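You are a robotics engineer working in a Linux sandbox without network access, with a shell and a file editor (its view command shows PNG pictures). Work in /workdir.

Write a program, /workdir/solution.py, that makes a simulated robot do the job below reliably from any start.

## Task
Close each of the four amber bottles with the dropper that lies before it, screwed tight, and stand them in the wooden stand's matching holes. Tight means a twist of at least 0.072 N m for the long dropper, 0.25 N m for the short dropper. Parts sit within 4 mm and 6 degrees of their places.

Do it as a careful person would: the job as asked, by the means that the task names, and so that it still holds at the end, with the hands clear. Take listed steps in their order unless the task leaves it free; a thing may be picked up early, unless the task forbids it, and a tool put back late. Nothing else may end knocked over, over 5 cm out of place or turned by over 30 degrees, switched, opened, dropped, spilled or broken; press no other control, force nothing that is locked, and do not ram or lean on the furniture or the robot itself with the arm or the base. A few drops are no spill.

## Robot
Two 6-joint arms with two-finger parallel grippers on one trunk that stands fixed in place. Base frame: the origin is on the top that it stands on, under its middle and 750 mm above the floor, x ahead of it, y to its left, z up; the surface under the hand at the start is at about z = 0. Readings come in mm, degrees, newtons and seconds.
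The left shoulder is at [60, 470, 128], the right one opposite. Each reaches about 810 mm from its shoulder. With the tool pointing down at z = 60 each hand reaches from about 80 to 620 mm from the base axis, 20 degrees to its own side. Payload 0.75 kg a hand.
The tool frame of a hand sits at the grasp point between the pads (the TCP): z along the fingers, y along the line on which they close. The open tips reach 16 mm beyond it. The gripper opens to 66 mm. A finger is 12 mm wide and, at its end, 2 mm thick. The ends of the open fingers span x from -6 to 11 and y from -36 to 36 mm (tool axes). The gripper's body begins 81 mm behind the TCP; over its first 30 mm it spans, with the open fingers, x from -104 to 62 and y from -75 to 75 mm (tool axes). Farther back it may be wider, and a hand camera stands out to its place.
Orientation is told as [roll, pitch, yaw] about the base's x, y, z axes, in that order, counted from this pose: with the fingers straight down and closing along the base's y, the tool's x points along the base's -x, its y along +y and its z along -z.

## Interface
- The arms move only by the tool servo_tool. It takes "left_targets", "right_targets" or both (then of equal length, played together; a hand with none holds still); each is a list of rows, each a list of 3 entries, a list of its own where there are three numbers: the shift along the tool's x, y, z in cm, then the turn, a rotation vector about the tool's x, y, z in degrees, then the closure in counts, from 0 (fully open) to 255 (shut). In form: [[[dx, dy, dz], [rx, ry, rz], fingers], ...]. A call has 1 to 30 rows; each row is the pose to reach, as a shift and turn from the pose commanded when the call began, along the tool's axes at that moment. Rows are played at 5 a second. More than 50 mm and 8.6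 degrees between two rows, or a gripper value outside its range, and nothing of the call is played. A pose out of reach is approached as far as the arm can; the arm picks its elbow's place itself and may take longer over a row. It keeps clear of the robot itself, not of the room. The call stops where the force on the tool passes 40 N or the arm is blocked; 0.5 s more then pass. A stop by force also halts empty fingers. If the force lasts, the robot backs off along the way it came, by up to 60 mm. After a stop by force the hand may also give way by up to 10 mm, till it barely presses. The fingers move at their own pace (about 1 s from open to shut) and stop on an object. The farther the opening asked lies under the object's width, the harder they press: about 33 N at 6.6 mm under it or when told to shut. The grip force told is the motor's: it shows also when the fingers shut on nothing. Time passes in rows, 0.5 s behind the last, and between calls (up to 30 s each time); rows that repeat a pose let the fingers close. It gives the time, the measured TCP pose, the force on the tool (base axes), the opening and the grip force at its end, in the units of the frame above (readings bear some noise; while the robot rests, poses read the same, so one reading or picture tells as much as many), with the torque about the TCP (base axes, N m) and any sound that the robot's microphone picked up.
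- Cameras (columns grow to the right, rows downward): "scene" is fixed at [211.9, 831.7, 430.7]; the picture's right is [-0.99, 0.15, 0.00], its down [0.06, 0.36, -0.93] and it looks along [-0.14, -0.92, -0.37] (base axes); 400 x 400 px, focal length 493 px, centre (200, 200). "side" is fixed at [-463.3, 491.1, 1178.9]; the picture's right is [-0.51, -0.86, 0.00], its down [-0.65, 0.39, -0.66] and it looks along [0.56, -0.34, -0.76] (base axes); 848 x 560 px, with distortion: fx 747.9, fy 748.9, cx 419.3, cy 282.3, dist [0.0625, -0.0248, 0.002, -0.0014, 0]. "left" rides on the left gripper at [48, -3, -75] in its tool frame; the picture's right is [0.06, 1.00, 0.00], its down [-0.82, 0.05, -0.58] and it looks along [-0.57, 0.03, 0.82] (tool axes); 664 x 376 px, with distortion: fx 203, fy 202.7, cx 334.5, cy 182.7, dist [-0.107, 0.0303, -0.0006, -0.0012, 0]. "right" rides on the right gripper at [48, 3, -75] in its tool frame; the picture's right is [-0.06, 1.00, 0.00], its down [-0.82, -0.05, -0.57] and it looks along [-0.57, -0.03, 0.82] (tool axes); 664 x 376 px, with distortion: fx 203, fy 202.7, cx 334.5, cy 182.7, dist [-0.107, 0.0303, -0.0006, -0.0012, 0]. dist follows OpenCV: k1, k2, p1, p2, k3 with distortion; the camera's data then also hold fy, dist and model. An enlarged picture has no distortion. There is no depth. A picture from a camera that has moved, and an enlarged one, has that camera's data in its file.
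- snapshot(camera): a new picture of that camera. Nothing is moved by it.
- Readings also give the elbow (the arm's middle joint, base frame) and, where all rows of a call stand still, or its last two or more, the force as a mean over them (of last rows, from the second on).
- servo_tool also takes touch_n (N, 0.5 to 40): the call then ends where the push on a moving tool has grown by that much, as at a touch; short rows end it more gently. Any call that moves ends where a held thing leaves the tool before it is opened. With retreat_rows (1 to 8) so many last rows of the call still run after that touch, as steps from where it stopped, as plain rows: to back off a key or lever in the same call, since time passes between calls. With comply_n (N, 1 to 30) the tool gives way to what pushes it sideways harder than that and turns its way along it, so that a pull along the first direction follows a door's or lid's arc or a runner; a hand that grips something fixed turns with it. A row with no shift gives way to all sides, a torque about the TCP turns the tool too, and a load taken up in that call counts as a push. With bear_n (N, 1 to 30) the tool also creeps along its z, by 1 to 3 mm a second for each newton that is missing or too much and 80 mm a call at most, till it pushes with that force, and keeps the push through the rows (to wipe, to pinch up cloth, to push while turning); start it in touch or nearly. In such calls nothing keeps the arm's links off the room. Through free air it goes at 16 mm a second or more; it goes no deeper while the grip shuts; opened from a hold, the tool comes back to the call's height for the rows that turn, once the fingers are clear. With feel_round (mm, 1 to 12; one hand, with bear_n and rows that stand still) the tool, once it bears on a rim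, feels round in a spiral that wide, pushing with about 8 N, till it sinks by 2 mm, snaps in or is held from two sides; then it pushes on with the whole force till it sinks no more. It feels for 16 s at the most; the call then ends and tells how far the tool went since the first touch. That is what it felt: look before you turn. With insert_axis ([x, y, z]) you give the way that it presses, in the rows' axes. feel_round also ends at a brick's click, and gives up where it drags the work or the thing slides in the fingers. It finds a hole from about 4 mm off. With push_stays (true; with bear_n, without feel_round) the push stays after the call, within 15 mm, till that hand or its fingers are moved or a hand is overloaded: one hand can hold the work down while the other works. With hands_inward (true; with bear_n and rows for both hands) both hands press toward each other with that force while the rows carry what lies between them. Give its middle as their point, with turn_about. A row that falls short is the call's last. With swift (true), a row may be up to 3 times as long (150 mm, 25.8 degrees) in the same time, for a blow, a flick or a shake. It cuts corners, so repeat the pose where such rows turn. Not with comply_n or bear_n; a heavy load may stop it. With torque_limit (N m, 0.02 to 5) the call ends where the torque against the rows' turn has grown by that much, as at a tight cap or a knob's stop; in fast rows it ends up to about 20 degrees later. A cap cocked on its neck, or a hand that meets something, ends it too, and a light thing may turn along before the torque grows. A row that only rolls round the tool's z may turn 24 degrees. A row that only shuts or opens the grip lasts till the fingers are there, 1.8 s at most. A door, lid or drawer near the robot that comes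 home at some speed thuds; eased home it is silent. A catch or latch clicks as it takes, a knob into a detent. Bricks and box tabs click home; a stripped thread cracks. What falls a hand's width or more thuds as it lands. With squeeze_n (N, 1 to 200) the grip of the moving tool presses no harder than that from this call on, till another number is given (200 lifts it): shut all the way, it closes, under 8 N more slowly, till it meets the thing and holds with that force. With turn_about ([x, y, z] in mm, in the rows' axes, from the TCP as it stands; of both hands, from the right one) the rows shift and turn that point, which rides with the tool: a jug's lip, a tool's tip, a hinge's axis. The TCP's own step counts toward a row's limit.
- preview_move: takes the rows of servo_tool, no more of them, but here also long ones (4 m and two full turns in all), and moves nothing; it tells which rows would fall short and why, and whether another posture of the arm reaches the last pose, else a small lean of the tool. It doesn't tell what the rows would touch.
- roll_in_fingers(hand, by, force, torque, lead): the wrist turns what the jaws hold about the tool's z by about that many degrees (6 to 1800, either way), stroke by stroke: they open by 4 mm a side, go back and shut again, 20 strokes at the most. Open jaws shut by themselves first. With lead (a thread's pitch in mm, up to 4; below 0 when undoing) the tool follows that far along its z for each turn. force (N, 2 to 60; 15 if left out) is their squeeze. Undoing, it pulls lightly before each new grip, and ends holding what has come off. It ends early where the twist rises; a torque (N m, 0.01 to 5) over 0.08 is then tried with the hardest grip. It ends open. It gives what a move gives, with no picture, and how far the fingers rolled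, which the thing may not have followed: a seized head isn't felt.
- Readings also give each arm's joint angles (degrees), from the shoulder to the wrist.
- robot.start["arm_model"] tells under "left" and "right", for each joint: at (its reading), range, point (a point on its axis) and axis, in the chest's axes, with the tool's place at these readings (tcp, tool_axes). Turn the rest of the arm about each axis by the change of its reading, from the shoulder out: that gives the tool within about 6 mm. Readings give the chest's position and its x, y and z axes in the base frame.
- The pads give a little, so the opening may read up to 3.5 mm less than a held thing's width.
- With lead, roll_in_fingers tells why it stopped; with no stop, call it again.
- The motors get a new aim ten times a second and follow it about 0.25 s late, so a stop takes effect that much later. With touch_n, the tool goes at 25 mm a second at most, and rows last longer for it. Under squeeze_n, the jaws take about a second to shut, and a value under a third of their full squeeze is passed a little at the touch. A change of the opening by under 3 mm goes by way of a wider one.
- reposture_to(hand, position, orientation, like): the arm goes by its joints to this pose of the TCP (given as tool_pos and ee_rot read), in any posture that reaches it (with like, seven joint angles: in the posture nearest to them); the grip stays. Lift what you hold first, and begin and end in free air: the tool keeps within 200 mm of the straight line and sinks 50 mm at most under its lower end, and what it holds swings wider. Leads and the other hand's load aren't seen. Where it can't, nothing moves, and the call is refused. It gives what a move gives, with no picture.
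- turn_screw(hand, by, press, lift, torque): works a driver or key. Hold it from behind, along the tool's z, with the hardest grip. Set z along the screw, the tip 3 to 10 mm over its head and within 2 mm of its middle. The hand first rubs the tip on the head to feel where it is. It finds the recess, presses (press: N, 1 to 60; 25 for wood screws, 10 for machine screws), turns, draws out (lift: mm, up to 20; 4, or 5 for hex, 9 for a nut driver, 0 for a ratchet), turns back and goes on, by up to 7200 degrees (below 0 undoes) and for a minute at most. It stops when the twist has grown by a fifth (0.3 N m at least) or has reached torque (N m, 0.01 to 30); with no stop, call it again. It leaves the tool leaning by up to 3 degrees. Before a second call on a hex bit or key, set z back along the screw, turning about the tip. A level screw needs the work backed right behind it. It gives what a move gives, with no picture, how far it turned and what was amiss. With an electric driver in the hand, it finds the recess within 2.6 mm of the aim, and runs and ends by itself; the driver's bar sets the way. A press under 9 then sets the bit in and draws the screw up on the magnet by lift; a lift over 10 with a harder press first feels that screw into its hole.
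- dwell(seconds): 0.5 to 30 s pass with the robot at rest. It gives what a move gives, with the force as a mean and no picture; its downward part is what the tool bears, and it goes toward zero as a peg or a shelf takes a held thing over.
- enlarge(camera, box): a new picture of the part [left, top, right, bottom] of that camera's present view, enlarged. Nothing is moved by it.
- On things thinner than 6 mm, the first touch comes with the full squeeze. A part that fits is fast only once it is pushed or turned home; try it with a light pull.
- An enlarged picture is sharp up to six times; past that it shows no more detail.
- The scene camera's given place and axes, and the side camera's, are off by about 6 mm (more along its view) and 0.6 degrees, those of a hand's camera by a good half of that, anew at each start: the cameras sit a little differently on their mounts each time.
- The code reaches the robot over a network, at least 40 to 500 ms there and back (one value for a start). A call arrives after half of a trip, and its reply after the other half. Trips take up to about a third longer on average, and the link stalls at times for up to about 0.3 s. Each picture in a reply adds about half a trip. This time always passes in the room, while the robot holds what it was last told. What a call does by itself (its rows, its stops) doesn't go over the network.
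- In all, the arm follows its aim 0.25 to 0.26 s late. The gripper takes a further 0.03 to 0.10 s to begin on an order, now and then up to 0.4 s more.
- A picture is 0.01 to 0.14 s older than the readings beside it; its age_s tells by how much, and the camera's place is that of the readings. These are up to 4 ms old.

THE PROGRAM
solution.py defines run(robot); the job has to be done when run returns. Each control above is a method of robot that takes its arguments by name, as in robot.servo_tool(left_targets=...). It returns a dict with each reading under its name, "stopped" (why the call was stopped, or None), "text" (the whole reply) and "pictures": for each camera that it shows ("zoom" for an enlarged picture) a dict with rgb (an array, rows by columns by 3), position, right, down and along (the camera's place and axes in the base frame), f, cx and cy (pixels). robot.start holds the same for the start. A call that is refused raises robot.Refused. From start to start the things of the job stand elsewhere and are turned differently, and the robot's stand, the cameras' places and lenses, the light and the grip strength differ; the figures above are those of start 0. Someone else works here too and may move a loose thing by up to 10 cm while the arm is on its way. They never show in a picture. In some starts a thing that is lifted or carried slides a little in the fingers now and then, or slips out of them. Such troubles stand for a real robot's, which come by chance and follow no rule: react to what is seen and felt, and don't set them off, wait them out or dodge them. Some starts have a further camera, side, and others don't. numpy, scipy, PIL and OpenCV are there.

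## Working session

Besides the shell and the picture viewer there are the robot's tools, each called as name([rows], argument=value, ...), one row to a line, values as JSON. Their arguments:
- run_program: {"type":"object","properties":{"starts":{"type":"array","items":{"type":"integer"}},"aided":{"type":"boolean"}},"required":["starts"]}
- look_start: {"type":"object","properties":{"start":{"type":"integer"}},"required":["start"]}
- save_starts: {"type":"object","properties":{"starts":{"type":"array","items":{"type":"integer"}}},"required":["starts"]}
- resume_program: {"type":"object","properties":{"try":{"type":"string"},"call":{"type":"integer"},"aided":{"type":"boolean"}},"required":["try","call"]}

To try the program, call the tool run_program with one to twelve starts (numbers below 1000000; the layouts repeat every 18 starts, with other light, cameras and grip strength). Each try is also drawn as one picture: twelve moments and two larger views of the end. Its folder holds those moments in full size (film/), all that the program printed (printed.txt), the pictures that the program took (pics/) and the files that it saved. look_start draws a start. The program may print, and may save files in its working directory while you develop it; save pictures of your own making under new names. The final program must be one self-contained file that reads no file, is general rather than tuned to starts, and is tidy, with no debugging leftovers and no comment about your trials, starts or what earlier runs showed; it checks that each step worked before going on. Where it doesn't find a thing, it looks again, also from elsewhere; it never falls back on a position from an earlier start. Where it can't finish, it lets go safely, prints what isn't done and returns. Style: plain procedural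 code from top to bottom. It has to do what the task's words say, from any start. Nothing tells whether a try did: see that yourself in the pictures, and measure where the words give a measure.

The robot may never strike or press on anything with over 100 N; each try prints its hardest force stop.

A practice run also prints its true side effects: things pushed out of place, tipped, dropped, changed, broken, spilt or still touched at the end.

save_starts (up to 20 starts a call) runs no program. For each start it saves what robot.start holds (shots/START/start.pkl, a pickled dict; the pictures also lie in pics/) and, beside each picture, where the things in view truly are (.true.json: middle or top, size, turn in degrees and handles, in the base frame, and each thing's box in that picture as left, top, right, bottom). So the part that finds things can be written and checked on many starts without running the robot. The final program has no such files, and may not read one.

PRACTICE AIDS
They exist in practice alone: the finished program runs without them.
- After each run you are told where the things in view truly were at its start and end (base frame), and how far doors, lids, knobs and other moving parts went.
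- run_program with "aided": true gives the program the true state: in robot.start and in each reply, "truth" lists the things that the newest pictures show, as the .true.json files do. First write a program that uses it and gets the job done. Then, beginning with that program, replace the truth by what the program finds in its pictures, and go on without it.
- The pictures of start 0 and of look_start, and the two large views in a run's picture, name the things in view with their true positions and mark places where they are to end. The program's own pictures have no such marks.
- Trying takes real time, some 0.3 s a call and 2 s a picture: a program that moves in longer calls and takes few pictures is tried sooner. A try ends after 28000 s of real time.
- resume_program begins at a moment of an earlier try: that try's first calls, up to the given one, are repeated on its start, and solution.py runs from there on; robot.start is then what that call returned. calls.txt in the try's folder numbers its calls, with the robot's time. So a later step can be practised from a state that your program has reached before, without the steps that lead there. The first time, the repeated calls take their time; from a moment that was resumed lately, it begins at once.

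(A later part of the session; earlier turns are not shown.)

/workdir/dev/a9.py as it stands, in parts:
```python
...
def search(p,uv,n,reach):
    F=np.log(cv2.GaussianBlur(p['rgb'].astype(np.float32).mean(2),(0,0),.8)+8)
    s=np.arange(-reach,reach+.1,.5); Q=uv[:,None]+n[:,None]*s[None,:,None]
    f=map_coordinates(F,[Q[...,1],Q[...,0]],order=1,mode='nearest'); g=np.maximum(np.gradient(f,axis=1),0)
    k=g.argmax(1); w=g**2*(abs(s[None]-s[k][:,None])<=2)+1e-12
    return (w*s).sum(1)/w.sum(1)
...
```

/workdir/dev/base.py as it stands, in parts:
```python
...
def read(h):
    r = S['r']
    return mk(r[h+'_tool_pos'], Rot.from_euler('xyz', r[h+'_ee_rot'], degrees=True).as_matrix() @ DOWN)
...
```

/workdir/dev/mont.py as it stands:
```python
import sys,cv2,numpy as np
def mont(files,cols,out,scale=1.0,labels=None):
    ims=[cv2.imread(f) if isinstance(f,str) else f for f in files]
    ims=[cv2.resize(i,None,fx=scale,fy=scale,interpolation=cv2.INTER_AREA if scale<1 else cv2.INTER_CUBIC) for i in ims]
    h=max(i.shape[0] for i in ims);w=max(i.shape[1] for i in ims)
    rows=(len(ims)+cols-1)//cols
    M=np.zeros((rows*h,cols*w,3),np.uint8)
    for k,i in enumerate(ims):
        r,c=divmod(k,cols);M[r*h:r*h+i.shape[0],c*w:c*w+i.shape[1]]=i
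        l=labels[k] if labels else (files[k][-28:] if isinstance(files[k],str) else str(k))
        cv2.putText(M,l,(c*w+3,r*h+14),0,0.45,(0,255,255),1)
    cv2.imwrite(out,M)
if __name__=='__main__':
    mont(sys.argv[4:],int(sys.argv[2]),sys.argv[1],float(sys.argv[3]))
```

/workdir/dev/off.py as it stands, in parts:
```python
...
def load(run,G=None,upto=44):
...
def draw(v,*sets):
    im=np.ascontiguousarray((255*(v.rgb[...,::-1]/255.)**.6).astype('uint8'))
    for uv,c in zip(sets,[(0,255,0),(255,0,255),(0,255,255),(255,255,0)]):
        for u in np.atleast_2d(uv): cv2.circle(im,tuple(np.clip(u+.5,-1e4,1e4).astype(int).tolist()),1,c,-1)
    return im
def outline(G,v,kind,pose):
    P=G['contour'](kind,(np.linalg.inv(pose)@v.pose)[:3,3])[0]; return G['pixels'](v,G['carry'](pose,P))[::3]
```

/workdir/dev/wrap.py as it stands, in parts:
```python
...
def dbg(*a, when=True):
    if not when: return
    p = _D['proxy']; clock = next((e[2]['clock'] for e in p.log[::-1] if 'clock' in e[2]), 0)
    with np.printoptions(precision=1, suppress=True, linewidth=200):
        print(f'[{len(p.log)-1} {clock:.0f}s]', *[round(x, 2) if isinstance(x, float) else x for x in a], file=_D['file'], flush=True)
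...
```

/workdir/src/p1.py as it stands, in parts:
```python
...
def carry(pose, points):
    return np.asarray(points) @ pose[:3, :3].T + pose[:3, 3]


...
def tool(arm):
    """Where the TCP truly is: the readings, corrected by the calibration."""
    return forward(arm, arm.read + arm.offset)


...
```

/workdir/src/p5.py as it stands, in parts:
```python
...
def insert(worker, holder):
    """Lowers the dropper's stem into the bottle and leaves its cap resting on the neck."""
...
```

View /workdir/pics/m1.png

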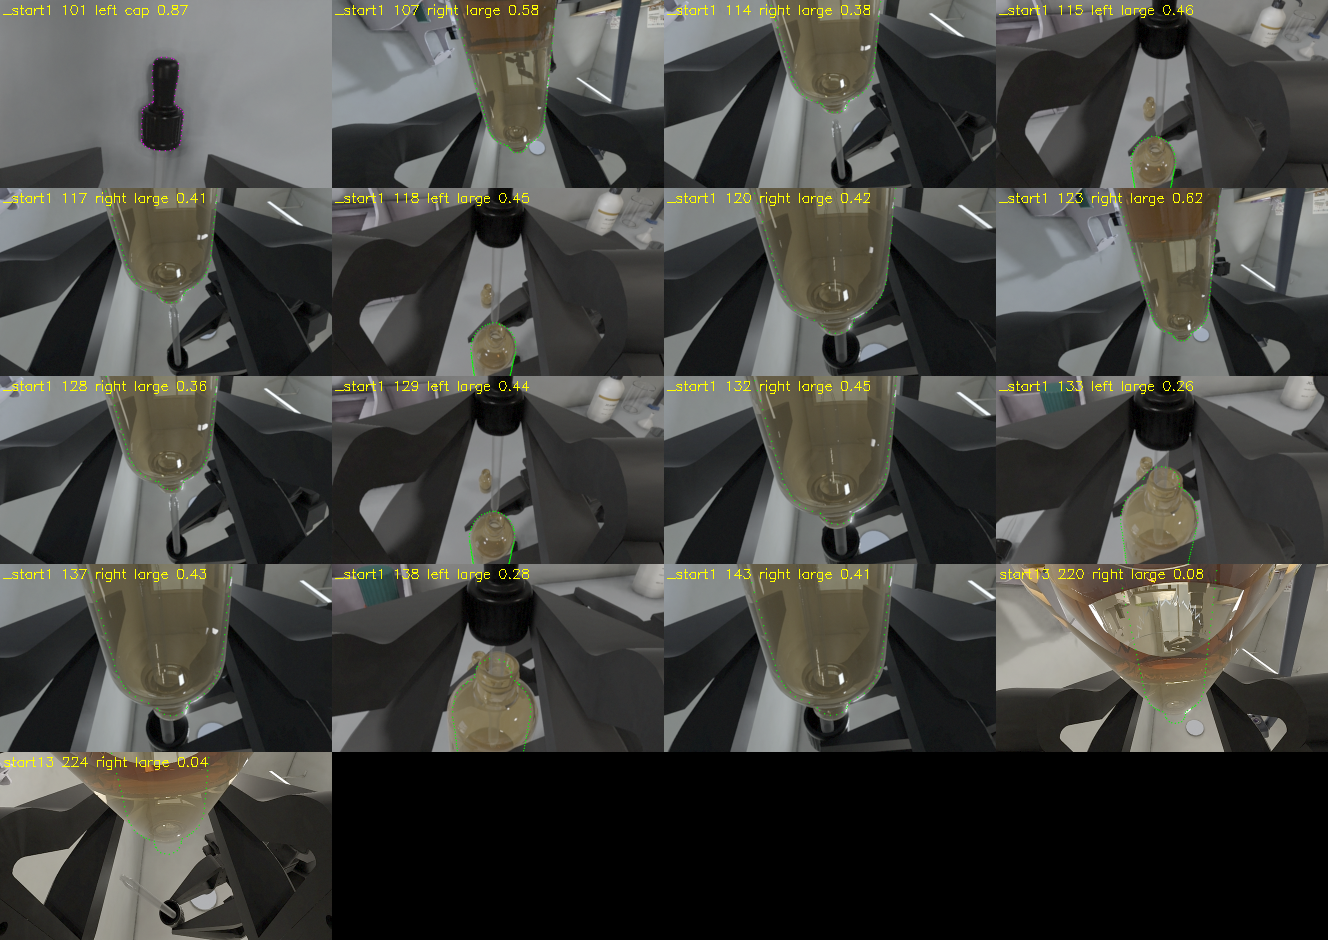

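```bash
cd /workdir && cat > /tmp/r5.py <<'E'
import re,glob,numpy as np
for f in sorted(glob.glob('runs/011_start*/dbg.txt')):
    kind=None;lu=None;out=[];first=False
    for l in open(f):
        if '=====' in l: kind=l.split()[-1]
        if ' stem ' in l and '[' in l[8:]: w=l.split()[3]
        m=re.search(r'line up .* rise (\S+) \[(.*?)\] (\S+) <gap (\S+)',l)
        if m: lu=(float(m[1]),[float(x) for x in m[2].split()],float(m[3]),float(m[4]))
        if 'OFFSET' in l: tag=l.split('OFFSET')[1].strip()[:4]
        m=re.search(r'seat 1 (\S+) .*<gap (\S+)',l)
        if m and lu:
            print(f[9:17],kind,w,tag,'bias %.1f'%(float(m[1])-float(m[2])),'true',m[2],'| free bias %.1f'%(lu[2]-lu[3]),'rise',lu[0],'mism z',lu[1][2]) if tag in('none','[2.0') else None
E
python3 /tmp/r5.py; grep -h 'stroke\|TIGHT\|does not get' runs/011_start*/dbg.txt | cut -d']' -f2- | cut -c1-45 | grep -v STOP | paste - - - - | head -20
```

```text
start13/ large left [2.0 bias 5.1 true -9.6 | free bias 5.5 rise -7.17 mism z -8.1
start13/ large left none bias 3.7 true -1.6 | free bias 5.5 rise -7.17 mism z -8.1
start15/ large left [2.0 bias 2.4 true -0.6 | free bias 1.6 rise -5.3 mism z -6.3
start15/ large left none bias 2.3 true -1.6 | free bias 1.6 rise -5.3 mism z -6.3
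start15/ large left [2.0 bias 1.1 true -0.6 | free bias 1.3 rise -0.79 mism z -7.1
start15/ large left none bias -0.3 true -0.6 | free bias 1.3 rise -0.79 mism z -7.1
start15/ slim left [2.0 bias 3.5 true -9.6 | free bias 2.2 rise -11.12 mism z -10.1
start15/ slim left none bias 4.6 true -1.6 | free bias 2.2 rise -11.12 mism z -10.1
start15/ squat left none bias 1.7 true -1.1 | free bias 1.2 rise -5.61 mism z -7.7
start15/ squat left none bias -0.7 true -0.1 | free bias -0.9 rise 2.04 mism z -5.7
start15/ squat right none bias -9.3 true -1.1 | free bias -8.5 rise 11.36 mism z 9.0
start2/d large left [2.0 bias 1.1 true -0.6 | free bias 0.4 rise -4.12 mism z -5.9
start2/d large left none bias 0.8 true -9.6 | free bias 0.4 rise -4.12 mism z -5.9
start2/d slim left [2.0 bias 3.7 true -9.6 | free bias 3.4 rise -8.43 mism z -11.5
start2/d slim left none bias 3.2 true -0.6 | free bias 3.4 rise -8.43 mism z -11.5
start2/d squat left none bias 2.0 true -7.1 | free bias 1.1 rise -8.39 mism z -8.9
start2/d squat right none bias 0.9 true -9.1 | free bias 1.3 rise -3.12 mism z -4.5
start5/d large left [2.0 bias 2.9 true -0.6 | free bias 2.0 rise -0.84 mism z -5.8
start5/d large left none bias 2.1 true -9.6 | free bias 2.0 rise -0.84 mism z -5.8
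start5/d slim left [2.0 bias 2.9 true -5.6 | free bias 3.0 rise -5.71 mism z -6.6
start5/d slim left none bias 3.9 true -0.6 | free bias 3.0 rise -5.71 mism z -6.6
start5/d squat left none bias 2.4 true -9.1 | free bias 2.2 rise -6.22 mism z -6.3
start5/d squat right none bias -0.1 true -8.1 | free bias -0.2 rise -2.65 mism z -2.5
start8/d large left [2.0 bias -0.4 true -0.6 | free bias -1.1 rise -2.85 mism z -4.4
start8/d large left none bias -1.0 true -0.6 | free bias -1.1 rise -2.85 mism z -4.4
start8/d slim left [2.0 bias 2.2 true -0.6 | free bias 0.4 rise -5.78 mism z -7.8
start8/d slim left none bias 1.9 true -0.6 | free bias 0.4 rise -5.78 mism z -7.8
start8/d squat right none bias -2.3 true -7.1 | free bias -2.5 rise -3.2 mism z -6.4
 stroke 239.66 0.01 20.6 <gap -11.6 xy [ 0. -	 stroke 458.12 -0.14 20.7 <gap -12.6 xy [0. 0	 TIGHT 0.32 <gap -13.6 xy [0. 0.] tilt 1/1 ya	 stroke 239.6 0.03 21.2 <gap -11.6 xy [ 0. -1
 stroke 422.68 -0.21 20.5 <gap -13.6 xy [-1. 	 TIGHT 0.28 <gap -13.6 xy [ 0. -2.] tilt 4/5 	 stroke 239.48 0.03 20.7 <gap -11.1 xy [0. 1.	 stroke 435.08 -0.21 20.6 <gap -13.1 xy [0. 0
 TIGHT 0.31 <gap -13.1 xy [0. 0.] tilt 1/1 ya	 stroke 239.3 0.04 20.4 <gap -11.1 xy [0. 1.]	 stroke 436.7 -0.14 20.4 <gap -13.1 xy [0. 0.	 TIGHT 0.3 <gap -12.1 xy [0. 1.] tilt 1/1 yaw
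 stroke 239.83 0.03 20.7 <gap -11.6 xy [0. 0.	 stroke 446.12 -0.18 20.5 <gap -13.6 xy [0. 0	 TIGHT 0.4 <gap -13.6 xy [-1.  0.] tilt 1/1 y	 stroke 239.66 0.01 21.0 <gap -11.6 xy [-1. -
 stroke 424.13 -0.24 20.6 <gap -13.6 xy [ 0. 	 TIGHT 0.32 <gap -12.6 xy [ 0. -1.] tilt 4/4 	 stroke 239.46 0.04 20.6 <gap -12.1 xy [ 0. -	 stroke 430.73 -0.15 20.8 <gap -12.1 xy [ 0. 
 TIGHT 0.3 <gap -13.1 xy [ 0. -1.] tilt 3/3 y	 stroke 239.36 0.01 20.9 <gap -11.1 xy [0. 1.	 stroke 431.99 -0.12 20.8 <gap -13.1 xy [1. 1	 TIGHT 0.29 <gap -13.1 xy [0. 1.] tilt 2/2 ya
 stroke 239.76 0.02 20.5 <gap -11.6 xy [0. 0.	 stroke 455.2 -0.13 20.6 <gap -13.6 xy [0. 0.	 TIGHT 0.33 <gap -12.6 xy [0. 0.] tilt 0/0 ya	 stroke 239.66 0.04 20.4 <gap -11.6 xy [0. 0.
 stroke 437.95 -0.08 20.6 <gap -13.6 xy [0. 0	 TIGHT 0.32 <gap -13.6 xy [0. 0.] tilt 0/0 ya	 stroke 239.4 0.02 20.5 <gap -11.1 xy [0. 0.]	 stroke 433.69 -0.17 20.7 <gap -12.1 xy [-1. 
 TIGHT 0.27 <gap -13.1 xy [0. 0.] tilt 1/1 ya	 stroke 239.32 0.06 20.6 <gap -11.1 xy [0. 1.	 stroke 443.04 -0.13 20.5 <gap -12.1 xy [0. 1	 TIGHT 0.34 <gap -13.1 xy [0. 0.] tilt 2/2 ya
 stroke 239.53 0.02 20.8 <gap -11.6 xy [ 0. -	 stroke 454.61 -0.13 20.5 <gap -13.6 xy [ 0. 	 TIGHT 0.39 <gap -13.6 xy [-1. -1.] tilt 3/3 	 stroke 239.52 0.04 20.3 <gap -11.6 xy [0. 0.
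 stroke 425.09 -0.12 20.7 <gap -13.6 xy [-1. 	 TIGHT 0.35 <gap -13.6 xy [-1. -1.] tilt 2/2 	 stroke 239.71 0.01 20.3 <gap -11.1 xy [0. 0.	 stroke 434.53 -0.19 20.4 <gap -13.1 xy [0. 0
 TIGHT 0.3 <gap -13.1 xy [0. 0.] tilt 0/0 yaw			
```

```bash
cd /workdir && for s in 5 8 15; do echo "=== $s"; grep -n 'not gone' runs/011_start$s/dbg.txt | head -3 | cut -d: -f1 | while read n; do sed -n "$((n-8)),${n}p" runs/011_start$s/dbg.txt | cut -c1-175; echo; done | head -21; done
```

```text
=== 5
[736 1289s]  tighten -102.93 0.42 20.1 33.1 <gap -13.1 xy [1. 0.] tilt 2/2 yaw 338>
[744 1300s] TIGHT 0.34 <gap -13.1 xy [0. 0.] tilt 2/2 yaw 338>
[750 1309s] gripped right 20.1
[754 1316s] held right 0.25 [ 1.9 -0.7 -1.4] [-0.6 -1.2  0. ] <squat err [ 2.9  4.  -2.2] tilt 0.8/1> <squat err [ 3.6  5.2 -3.6] tilt 0.9/1>
[757 1322s] stand [-0.5 -0.1 -0.4] 219
[759 1324s] stand [0.4 0.4 0.2] 179
[762 1329s] over hole <foot [ 1.  3. 26.] tilt 1>
[763 1331s] down 7.32 <foot [ 2.  3. 18.] tilt 1>
[763 1331s] TROUBLE the squat bottle has not gone into its hole

[759 1324s] stand [0.4 0.4 0.2] 179
[762 1329s] over hole <foot [ 1.  3. 26.] tilt 1>
[763 1331s] down 7.32 <foot [ 2.  3. 18.] tilt 1>
[763 1331s] TROUBLE the squat bottle has not gone into its hole
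[769 1340s] stand [ 0.4 -0.1  0.2] 206
[771 1343s] stand [ 0.   0.3 -0.3] 171
[775 1349s] over hole <foot [ 0.  4. 25.] tilt 1>
[776 1351s] down 6.58 <foot [ 1.  1. 17.] tilt 5>
[776 1351s] TROUBLE the squat bottle has not gone into its hole

=== 8
[658 1001s]  tighten -110.51 0.39 20.3 32.7 <gap -13.1 xy [0. 0.] tilt 0/0 yaw 54>
[666 1010s] TIGHT 0.3 <gap -13.1 xy [0. 0.] tilt 0/0 yaw 54>
[671 1017s] gripped right 20.3
[675 1023s] held right 0.25 [ 4.3  1.5 -1.9] [ 1.4 -0.4 -0. ] <squat err [-5.7 -1.4 -3.4] tilt 0.5/0> <squat err [-4.7  2.6 -5.3] tilt 1.0/0>
[678 1029s] stand [ 1.  -0.2  1.3] 225
[680 1031s] stand [-0.4  0.5 -0.8] 204
[684 1036s] over hole <foot [ 0.  5. 27.] tilt 0>
[685 1038s] down 7.08 <foot [ 0.  2. 17.] tilt 5>
[685 1038s] TROUBLE the squat bottle has not gone into its hole

[680 1031s] stand [-0.4  0.5 -0.8] 204
[684 1036s] over hole <foot [ 0.  5. 27.] tilt 0>
[685 1038s] down 7.08 <foot [ 0.  2. 17.] tilt 5>
[685 1038s] TROUBLE the squat bottle has not gone into its hole
[691 1046s] stand [ 1.   0.7 -0.4] 241
[693 1048s] stand [-0.4  0.4  0.2] 210
[697 1053s] over hole <foot [ 0.  7. 25.] tilt 5>
[698 1055s] down 6.62 <foot [-1.  5. 17.] tilt 7>
[698 1055s] TROUBLE the squat bottle has not gone into its hole

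=== 15
[520 808s] sight slim 0.84 [ 0.5  3.5 -0.2] <slim  err [-2.6  2.7 -0.2] tilt 0.2/0>
[525 816s] at grasp [-0.  -1.  -0.6] <slim  err [-2.6  2.7 -0.2] tilt 0.2/0>
[526 817s] gripped right 20.3
[527 819s] travel right [ 6.4 15. ] [73.8 34.9 61.3  0.1 84.2  0. ] [ 28.9  16.8  71.4   0.   91.8 -61.6]
[530 825s] stand [ 0.1  0.4 -0.3] 245
[532 827s] stand [0.1 0.4 0.1] 189
[536 832s] over hole <foot [ 1.   0.8 25. ] tilt 1>
[537 834s] down 5.65 <foot [ 2.   0.8 17. ] tilt 0>
[537 834s] TROUBLE the slim bottle has not gone into its hole

[905 1405s] TIGHT 0.3 <gap -12.1 xy [0. 1.] tilt 1/1 yaw 291>
[911 1413s] gripped right 20.1
[915 1419s] held right 0.25 [ 2.5 -0.6 -2.6] [-0.8 -2.2 -0. ] <squat err [-3.4  3.1 -3.9] tilt 1.0/1> <squat err [-2.6  4.3 -6.6] tilt 1.8/1>
[915 1419s] travel right [13. 15.] [66.  32.2 54.8  1.  93.2  5.1] [ 14.6  10.1  80.3   0.   89.6 -75.9]
[918 1426s] stand [ 0.3  0.2 -0.4] 207
[920 1428s] stand [-0.2  0.5  0.3] 168
[923 1432s] over hole <foot [ 0.  2. 26.] tilt 1>
[924 1434s] down 6.63 <foot [ 2.  3. 18.] tilt 1>
[924 1434s] TROUBLE the squat bottle has not gone into its hole
```

```bash
cd /workdir && cat > /tmp/r6.py <<'E'
import re,glob,sys
for f in sorted(glob.glob(f'runs/{sys.argv[1]}_start*/dbg.txt')):
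    route='direct';o=''
    for l in open(f):
        if '=====' in l: kind=l.split()[-1]; route='direct'
        if 'set down' in l: route='relay'
        if 'over hole' in l: o=l.split('hole')[1].strip(); k=0
        if re.search(r'\] down .*foot',l) and o: print(f[9:17],kind,route,o,l.split('down')[1].strip()); o=''
E
python3 /tmp/r6.py 011; grep -h 'TROUBLE\|  T ' runs/011_start15/dbg.txt runs/011_start2/dbg.txt | cut -c1-110; grep -B12 'not where it was' runs/011_start15/dbg.txt | cut -c1-170;  python3 dev/show.py 011_start8 675,678,680,691,693,011_start15:530,532,011_start2:216 4 0.62
```

```text
start15/ large relay <foot [ 0.  -0.5 22.5] tilt 0> 2.35 <foot [ 1.  -0.5 11.5] tilt 0>
start15/ slim relay <foot [ 1.   0.8 25. ] tilt 1> 5.65 <foot [ 2.   0.8 17. ] tilt 0>
start15/ slim relay <foot [ 1.   1.8 26. ] tilt 1> 0.26 <foot [ 1.   0.8 11. ] tilt 0>
start15/ squat relay <foot [ 2.  0. 22.] tilt 0> 1.34 <foot [0. 1. 9.] tilt 1>
start15/ squat direct <foot [ 0.  2. 26.] tilt 1> 6.63 <foot [ 2.  3. 18.] tilt 1>
start2/d large relay <foot [ 0.  -1.5 23.5] tilt 1> 1.51 <foot [ 0.  -1.5  6.5] tilt 1>
start2/d slim relay <foot [ 1.  -1.2 23. ] tilt 1> 1.62 <foot [ 0.  -0.2  9. ] tilt 1>
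start2/d squat relay <foot [ 1.  0. 24.] tilt 0> 2.53 <foot [ 1.  0. 10.] tilt 0>
start2/d squat direct <foot [ 1.  2. 26.] tilt 2> 1.39 <foot [ 0.6561647   0.98827253 12.        ] tilt 2>
start5/d large relay <foot [ 0.   0.5 22.5] tilt 0> 2.35 <foot [ 0.  -0.5  9.5] tilt 1>
start5/d slim relay <foot [ 0.  -0.2 22. ] tilt 0> 1.98 <foot [1.  0.8 9. ] tilt 1>
start5/d squat relay <foot [ 1.  1. 25.] tilt 1> 0.64 <foot [0. 1. 9.] tilt 0>
start5/d squat direct <foot [ 1.  3. 26.] tilt 1> 7.32 <foot [ 2.  3. 18.] tilt 1>
start5/d squat direct <foot [ 0.  4. 25.] tilt 1> 6.58 <foot [ 1.  1. 17.] tilt 5>
start8/d large relay <foot [-1.   0.5 23.5] tilt 0> 2.1 <foot [0.  0.5 9.5] tilt 0>
start8/d slim relay <foot [ 0.   0.8 22. ] tilt 1> 1.3 <foot [1.  0.8 7. ] tilt 1>
start8/d squat direct <foot [ 0.  5. 27.] tilt 0> 7.08 <foot [ 0.  2. 17.] tilt 5>
start8/d squat direct <foot [ 0.  7. 25.] tilt 5> 6.62 <foot [-1.  5. 17.] tilt 7>
[182 299s] TROUBLE the collar does not go over the neck
[307 480s]   T large dropper bottle [193.0, -19.0, 56.0] -110.0 0
[511 788s]   T slim dropper bottle [194.0, -20.0, 29.0] -101.0 3
[537 834s] TROUBLE the slim bottle has not gone into its hole
[638 984s] TROUBLE the collar does not go over the neck
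[723 1113s]   T squat dropper bottle [190.0, -22.0, 29.0] 10.0 6
[758 1175s]   T squat dropper bottle [267.0, -54.0, 28.0] -28.0 0
[759 1175s]   T squat dropper bottle [258.0, -80.0, 28.0] -27.0 0
[759 1175s] TROUBLE the squat bottle is not where it was
[924 1434s] TROUBLE the squat bottle has not gone into its hole
[220 402s]   T large dropper bottle [251.0, 20.0, 56.0] -93.0 0
[436 763s]   T slim dropper bottle [253.0, 19.0, 29.0] 96.0 2
[531 928s] TROUBLE the stem does not line up with the neck
[635 1100s]   T squat dropper bottle [212.0, -19.0, 29.0] -175.0 2
[745 1152s] stand [-0.3  0.6 -0.2] 213
[749 1158s] over hole <foot [ 2.  0. 22.] tilt 0>
[750 1159s] down 1.34 <foot [0. 1. 9.] tilt 1>
[751 1161s] down 4.67 <foot [0. 1. 0.] tilt 0>
[754 1164s] sight squat 0.88 [0.4 0.7 0.6] <squat err [-0.   5.4 -0.8] tilt 0.3/0>
[754 1164s] stood [0.4 0.7 0.6] <foot [0. 1. 0.] tilt 0>
[755 1167s] ===== 3 squat
[755 1167s] pick right squat 0 0 18.0
[755 1167s] travel right [13.7 15. ] [ 22.4  13.3  77.2  -0.1  89.5 -68.3] [64.8 47.9 39.9  0.  92.3 -0. ]
[758 1175s]   T squat dropper bottle [267.0, -54.0, 28.0] -28.0 0
[759 1175s]   T squat dropper bottle [258.0, -80.0, 28.0] -27.0 0
[759 1175s] sight squat 0.0 [ 0.   0.  -0.3] <squat err [26.1 86.9  0. ] tilt 0.0/0>
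[759 1175s] TROUBLE the squat bottle is not where it was
```

View /workdir/pics/m1.png

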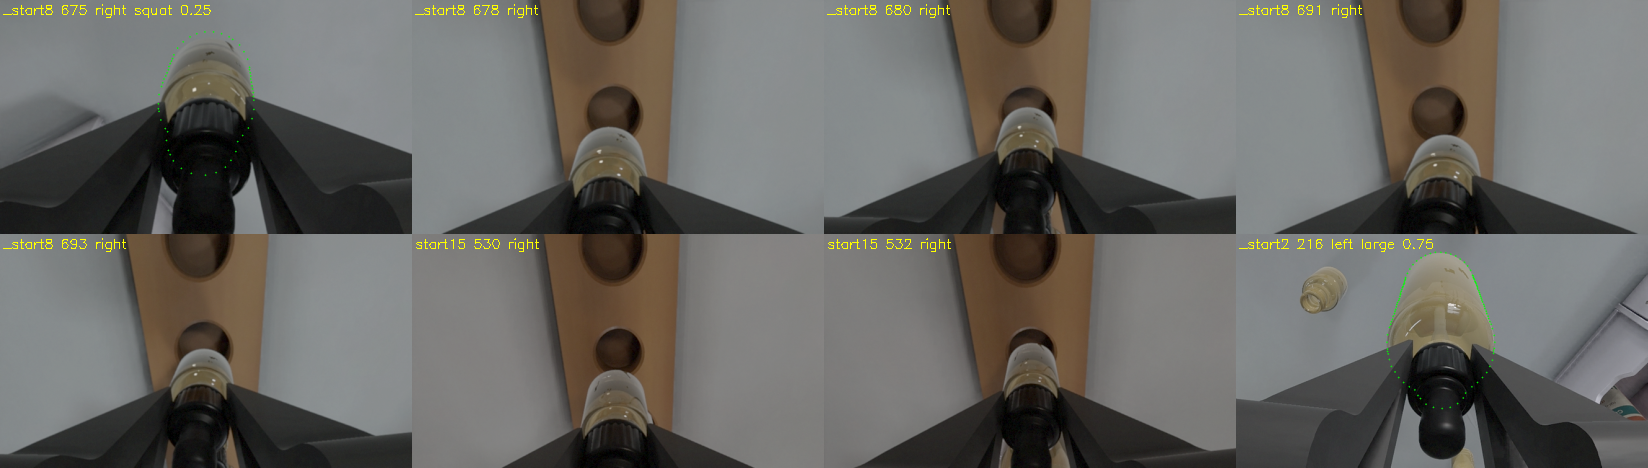

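```bash
cd /workdir && cp solution.py dev/sol_011.py && cat > dev/grab.py <<'E'
# grab.py RUN SOL : replays RUN with dev/SOL and stores every fit's inputs in runs/RUN/cases.pkl
import sys,io,pickle,numpy as np,copy,contextlib
from types import SimpleNamespace as S
run=sys.argv[1]; G={'__name__':'sol'}; exec(compile(open('/workdir/dev/'+sys.argv[2]).read(),'s','exec'),G)
log=pickle.load(open(f'/workdir/runs/{run}/log.pkl','rb'))
G['_D']['proxy']=p=G['_Proxy'](None,log,len(log)-1); G['_D']['file']=io.StringIO(); W=G['world']; C=[]
def keep(view,fn,**k):
    a=view.arm; o=G['other'](a)
    arm=lambda a:S(name=a.name,table_bright=a.table_bright,table_amber=a.table_amber,table_red=a.table_red,tool=G['tool'](a),held=G['held'](a) if a.load else None,kind=a.load.kind if a.load else None,width=a.width)
    C.append(S(run=run,n=view.n,fn=fn,png=log[view.n][2]['pictures']['zoom']['rgb'],pose=view.pose,f=view.f,centre=view.centre,arm=arm(a),mate=arm(o),truth=G['truth'](''),**k))
f0,s0=G['fit_shape'],G['fit_stand']
def f(view,kind,guess,spread,pivot=None,span=0,**k):
    r=f0(view,kind,guess,spread,pivot,span,**k); keep(view,sys._getframe(1).f_code.co_name,kind=kind,guess=guess,got=r,first=sys._getframe(1).f_locals.get('first')); return r
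def s(view,guess):
    r=s0(view,guess); keep(view,'stand',guess=guess,got=r,hole=sys._getframe(1).f_locals.get('hole')); return r
G['fit_shape'],G['fit_stand']=f,s
try:
    with contextlib.redirect_stdout(io.StringIO()): G['_run0'](p)
except SystemExit as e: print(e)
pickle.dump(C,open(f'/workdir/runs/{run}/cases.pkl','wb')); print(run,len(C))
E
cat >> dev/off.py <<'E'
def cases(pattern,*fns):
    import glob
    for f in sorted(glob.glob(f'/workdir/runs/{pattern}/cases.pkl')):
        for c in pickle.load(open(f,'rb')):
            if c.fn in fns:
                c.rgb=cv2.imdecode(c.png,1); rgb=cv2.GaussianBlur(c.rgb.astype(np.float32),(0,0),.7); t=rgb.sum(2)+30
                c.bright=rgb.mean(2); c.amber=(rgb[...,0]-rgb[...,2])/t; c.red=(rgb[...,0]-rgb[...,1])/t; c.lab=f'{c.run[:3]}/{c.run[9:]} {c.n}'
                yield c
def fresh():
    G={'__name__':'sol','dbg':lambda *a,**k:0}; exec(compile(''.join(open(f'/workdir/src/p{i}.py').read() for i in range(1,6)),'src','exec'),G); return G
E
time (printf '%s\n' 1 2 5 8 13 15 | xargs -P2 -I{} python3 dev/grab.py 011_start{} sol_011.py); grep -A14 'rise 11.36' runs/011_start15/dbg.txt | cut -c1-150;  grep -B5 'rise 11.36' runs/011_start15/dbg.txt | cut -c1-150; grep -B9 'not line up' runs/011_start2/dbg.txt | cut -c1-150
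```

```text
011_start1 34
011_start2 115
011_start5 111
011_start8 86
011_start13 29
011_start15 124
[826 1289s] line up [-1.4  0.   0. ] [-1.5 -0.1  0. ] rise 11.36 [-4.3  0.9  9. ] 15.35 <gap 23.9 xy [-1.  0.] tilt 3/2 yaw 198>
[826 1289s] OFFSET none
[830 1295s] over lip 4.96 <gap 13.9 xy [0. 0.] tilt 2/2 yaw 199>
[831 1297s]  seat 1 -10.39 [ 0.4 -1.4] <gap -1.1 xy [0. 0.] tilt 3/2 yaw 199>
[832 1298s] down -9.37 <gap -1.1 xy [1. 1.] tilt 2/2 yaw 199>
[834 1301s] released <gap -9.1 xy [0. 1.] tilt 2/2 yaw 201>
[841 1310s] cap 0.81 [-1.8 -2.3  1.9] 2.82 <short err [-4.4  2.4 -1. ] tilt 2.7/3> <gap -9.1 xy [0. 1.] tilt 3/3 yaw 200>
[846 1316s]   near 0.87 [-0.9 -1.5  9.2] [-1.  -1.6  9.5]
[848 1326s] stroke 239.3 0.04 20.4 <gap -11.1 xy [0. 1.] tilt 2/2 yaw 84>
[852 1331s] cap 0.78 [ 0.8 -0.3 -1.6] 2.42 <short err [-4.3  2.5 -0.8] tilt 2.3/2> <gap -11.1 xy [0. 1.] tilt 2/2 yaw 84>
[856 1336s]   near 0.86 [-0.2 -0.1  8.5] [ 0.2 -0.2  8.8]
[858 1344s] STOP stopped in row 25 (right hand): the torque grew by the amount asked; the commanded pose is now the measured one
[858 1344s] stroke 436.7 -0.14 20.4 <gap -13.1 xy [0. 0.] tilt 2/2 yaw 276>
[862 1350s] cap 0.78 [-0.2  0.1 -0.6] 2.01 <short err [-4.2  2.7  0.1] tilt 1.8/2> <gap -12.1 xy [0. 0.] tilt 2/2 yaw 276>
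[865 1354s]   near 0.86 [-0.6  0.4  9.1] [-0.7  0.   8.8]
[820 1284s]  stem left 0.79 0.75 [0.  0.1] [-0.  -0.5  3. ]
[821 1284s]  stem right 0.46 0.46 [-0.7 -0.6] [-0.   0.5 13.2]
[821 1284s] line up [ 0.  -0.8 -0. ] [ 0.1 -0.6 -0. ] rise 13.39 [-4.5  0.6 -1. ] 50.85 <gap 49.9 xy [ 0. -2.] tilt 3/2 yaw 199>
[825 1289s]  stem left 0.78 0.84 [-1.4 -1.5] [ 0.  -0.4  2.8]
[826 1289s]  stem right 0.45 0.43 [0.6 0.5] [-0.   0.5 12.2]
[826 1289s] line up [-1.4  0.   0. ] [-1.5 -0.1  0. ] rise 11.36 [-4.3  0.9  9. ] 15.35 <gap 23.9 xy [-1.  0.] tilt 3/2 yaw 198>
[523 921s]  stem right 0.67 0.55 [0.4 0.3] [ 0.  -0.2  0.9]
[524 921s]  stem left 0.39 0.23 [0.4 4.4] [ 0.  -1.  -5.8]
[524 921s] line up [-0.4  0.6 -0. ] [-0.2  4.9 -0.1] rise -5.98 [-0.9 -6.  -0.5] 49.66 <gap 56.9 xy [-2.  1.] tilt 6/3 yaw 98>
[526 924s]  stem right 0.67 0.42 [-0.4  1.3] [ 0.  -0.2  1. ]
[527 924s]  stem left 0.21 0.23 [-0.1 -3.4] [-0.  -0.  -5.6]
[527 924s] line up [ 0.4 -0.4  0. ] [-1.3 -3.2  0. ] rise -4.55 [-1.2 -4.4 -0.5] 51.23 <gap 57.9 xy [-2.  2.] tilt 16/3 yaw 98>
[530 928s]  stem right 0.68 0.53 [-0.5 -2.4] [ 0.  -0.2  0.9]
[531 928s]  stem left 0.38 0.29 [-0.4 -2.8] [ 0.   0.5 -5.7]
[531 928s] line up [ 0.5 -0.7  0. ] [ 2.3 -4.2  0.1] rise -5.39 [-1.4 -4.3 -0.5] 50.94 <gap 57.9 xy [-2.  2.] tilt 11/3 yaw 98>
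[531 928s] TROUBLE the stem does not line up with the neck
real	4m13.179s
user	7m20.306s
sys	0m2.555s
```

```bash
cd /workdir && cat > /tmp/r7.py <<'E'
import sys; sys.path.insert(0,'dev')
from off import *
from mont import mont
G=fresh(); carry=G['carry']; Z=np.array([0,0,1.]); inv=np.linalg.inv
ims=[];labs=[]
for c in cases('011*','line_up'):
    if c.arm.kind!='cap' or c.first: continue
    T=[t for t in c.truth if 'dropper' in t['name'] and t['centre'][2]>100]
    b=next(t for t in T if 'bottle' in t['name']); d=next(t for t in T if 'bottle' not in t['name'])
    tg=d['centre'][2]+d['size'][2]/2-39.6-b['centre'][2]-b['size'][2]/2
    cap=G['with_y'](c.arm.held,c.arm.tool[:3,1]); h=G['height_of'](c.kind)
    p,s=G['fit_shape'](c,'cap',cap,[.05,.5,3,.02,.02])
    # bottle on the cap's axis
    g=c.guess.copy(); lip=carry(g,h*Z); dx=(cap[:3,3]-lip)@g[:3,0]; g[:3,3]+=dx*g[:3,0]
    q,t=G['fit_shape'](c,c.kind,g,[.05,5,5,.02,.02],span=12)
    g0=cap[2,3]-carry(q,h*Z)[2]; g1=p[2,3]-carry(q,h*Z)[2]
    print(c.lab,c.kind,c.arm.name,'cap %.2f'%s,(inv(cap)@p)[:3,3],'bottle %.2f'%t,'bias %.1f -> %.1f'%(g0-tg,g1-tg))
    im=draw(c,outline(G,c,c.kind,q),outline(G,c,'cap',p)); w=im.shape[1]; ims.append(im[:,w//2-130:w//2+130]); labs.append(c.lab)
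mont(ims[:20],10,'/workdir/pics/m1.png',.62,labs[:20])
E
python3 /tmp/r7.py
```

```text
011/1 133 large left cap 0.43 [ 0.   0.1 -0.9] bottle 0.25 bias 0.5 -> -0.3
011/1 138 large left cap 0.43 [ 0.   0.1 -0.9] bottle 0.26 bias 5.6 -> 4.7
011/13 125 large left cap 0.40 [ 0.   0.6 -1.5] bottle 0.40 bias 6.6 -> 5.1
011/15 123 large left cap 0.43 [ 0.   0.4 -0.8] bottle 0.36 bias 0.7 -> -0.0
011/15 199 large left cap 0.39 [0.  0.2 0.5] bottle 0.21 bias 1.4 -> 1.8
011/15 391 slim left cap 0.31 [0.  0.3 1.6] bottle 0.30 bias 3.5 -> 5.0
011/15 608 squat left cap 0.27 [ 0.  -1.1 -0.9] bottle 0.31 bias 1.2 -> 0.3
011/15 652 squat left cap 0.35 [ 0.  -0.2  1.9] bottle 0.46 bias -2.4 -> -0.6
011/15 826 squat right cap 0.33 [-0.   1.8  3.2] bottle 0.45 bias -10.5 -> -7.3
011/2 127 large left cap 0.36 [ 0.   0.3 -0.9] bottle 0.33 bias 1.0 -> 0.2
011/2 300 slim left cap 0.30 [ 0.  -0.   1.2] bottle 0.36 bias 3.5 -> 4.7
011/2 546 squat left cap 0.32 [ 0.  -0.7  1.6] bottle 0.40 bias 0.7 -> 2.3
011/2 720 squat right cap 0.29 [ 0.  -0.5  2.1] bottle 0.36 bias 1.9 -> 4.0
011/5 122 large left cap 0.35 [ 0.  -0.1 -1.9] bottle 0.36 bias 5.8 -> 3.9
011/5 126 large left cap 0.38 [ 0.  -0.  -2.1] bottle 0.41 bias 1.0 -> -1.2
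011/5 308 slim left cap 0.31 [ 0.  -0.5  0.3] bottle 0.41 bias 3.1 -> 3.4
011/5 497 squat left cap 0.32 [0.  0.4 1. ] bottle 0.34 bias 3.6 -> 4.6
011/5 684 squat right cap 0.24 [0.  0.5 1.3] bottle 0.31 bias -0.7 -> 0.6
011/8 123 large left cap 0.42 [0.  0.1 0.4] bottle 0.45 bias 0.0 -> 0.4
011/8 360 slim left cap 0.31 [ 0.  -0.3  1.7] bottle 0.52 bias 0.9 -> 2.6
011/8 612 squat right cap 0.25 [0.  0.4 1.7] bottle 0.38 bias -1.5 -> 0.2
```

View /workdir/pics/m1.png

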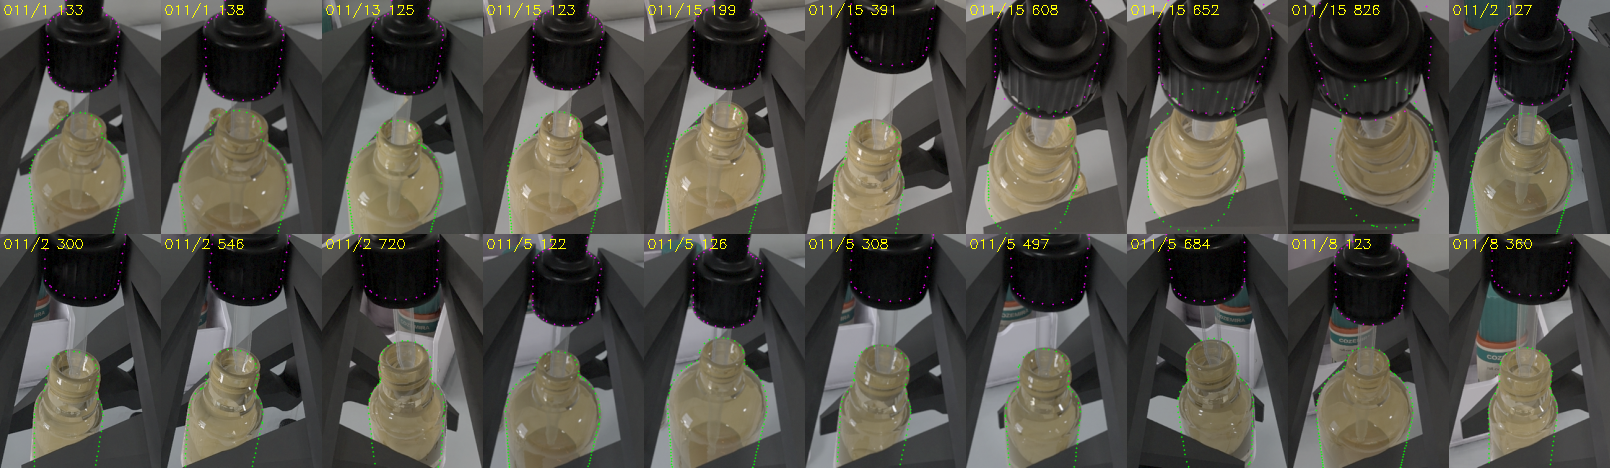

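```bash
cd /workdir && cat > /tmp/r8.py <<'E'
import sys; sys.path.insert(0,'dev')
from off import *
from mont import mont
G=fresh(); carry=G['carry']; Z=np.array([0,0,1.]); inv=np.linalg.inv
ims=[];labs=[]
for c in cases('011*','line_up'):
    if c.arm.kind=='cap' or c.first or c.kind!='large': continue
    h=G['height_of'](c.kind); b=c.got[0]
    ends=carry(c.guess,[[0,0,h+21],[0,0,h+8]])
    e,s=G['fit_stem'](c,ends,.4,13); e2,s2=G['fit_stem'](c,carry(c.guess,[[0,0,h+27],[0,0,h+16]]),.4,5)
    print(c.lab,'%.2f'%s,carry(inv(c.guess),e)[0],'%.2f'%s2,carry(inv(c.guess),e2)[0],(inv(c.guess)@b)[:3,3])
    u=G['pixels'](c,ends[0]).astype(int)
    im=draw(c,outline(G,c,c.kind,b),G['pixels'](c,np.linspace(*ends,8)),G['pixels'](c,np.linspace(*e2,8))); ims.append(np.pad(im,((100,100),(100,100),(0,0)))[u[1]-50:u[1]+170,u[0]:u[0]+200]); labs.append(c.lab)
mont(ims[:12],6,'/workdir/pics/m1.png',1.3,labs[:12])
E
python3 /tmp/r8.py
```

```text
011/1 120 0.47 [  0.    0.8 132. ] 0.95 [  0.    0.7 138. ] [-0.  -0.1  3.1]
011/1 132 0.33 [  0.4   7.2 132. ] 0.63 [  0.    0.2 138. ] [-0.   0.1  5. ]
011/1 137 0.36 [ -0.5 -10.  132. ] 0.59 [ -0.2  -4.1 138. ] [-0.  -0.3  4.9]
011/1 143 0.45 [ -0.6 -11.1 132. ] 0.59 [ -0.2  -3.7 138. ] [-0.   0.1  5. ]
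011/13 124 0.85 [ -0.   -0.5 132. ] 0.99 [ -0.   -0.5 138. ] [0.  0.1 1.8]
011/15 122 0.67 [  0.    0.6 132. ] 1.00 [  0.    0.6 138. ] [-0.  -0.1  1.2]
011/15 198 0.48 [ -0.   -0.7 132. ] 0.99 [ -0.   -0.7 138. ] [-0.  -0.2  2.4]
011/2 126 0.65 [  0.    0.3 132. ] 0.95 [  0.    0.2 138. ] [-0.   0.1  0.5]
011/5 121 0.60 [ -0.1  -2.  132. ] 0.99 [ -0.1  -2.  138. ] [-0.   0.6  2. ]
011/5 125 0.64 [  0.    0.9 132. ] 1.00 [  0.    0.9 138. ] [-0.   0.3  2.3]
011/8 122 0.66 [  0.1   0.9 132. ] 1.00 [  0.1   0.9 138. ] [-0.   1.8 -0. ]
```

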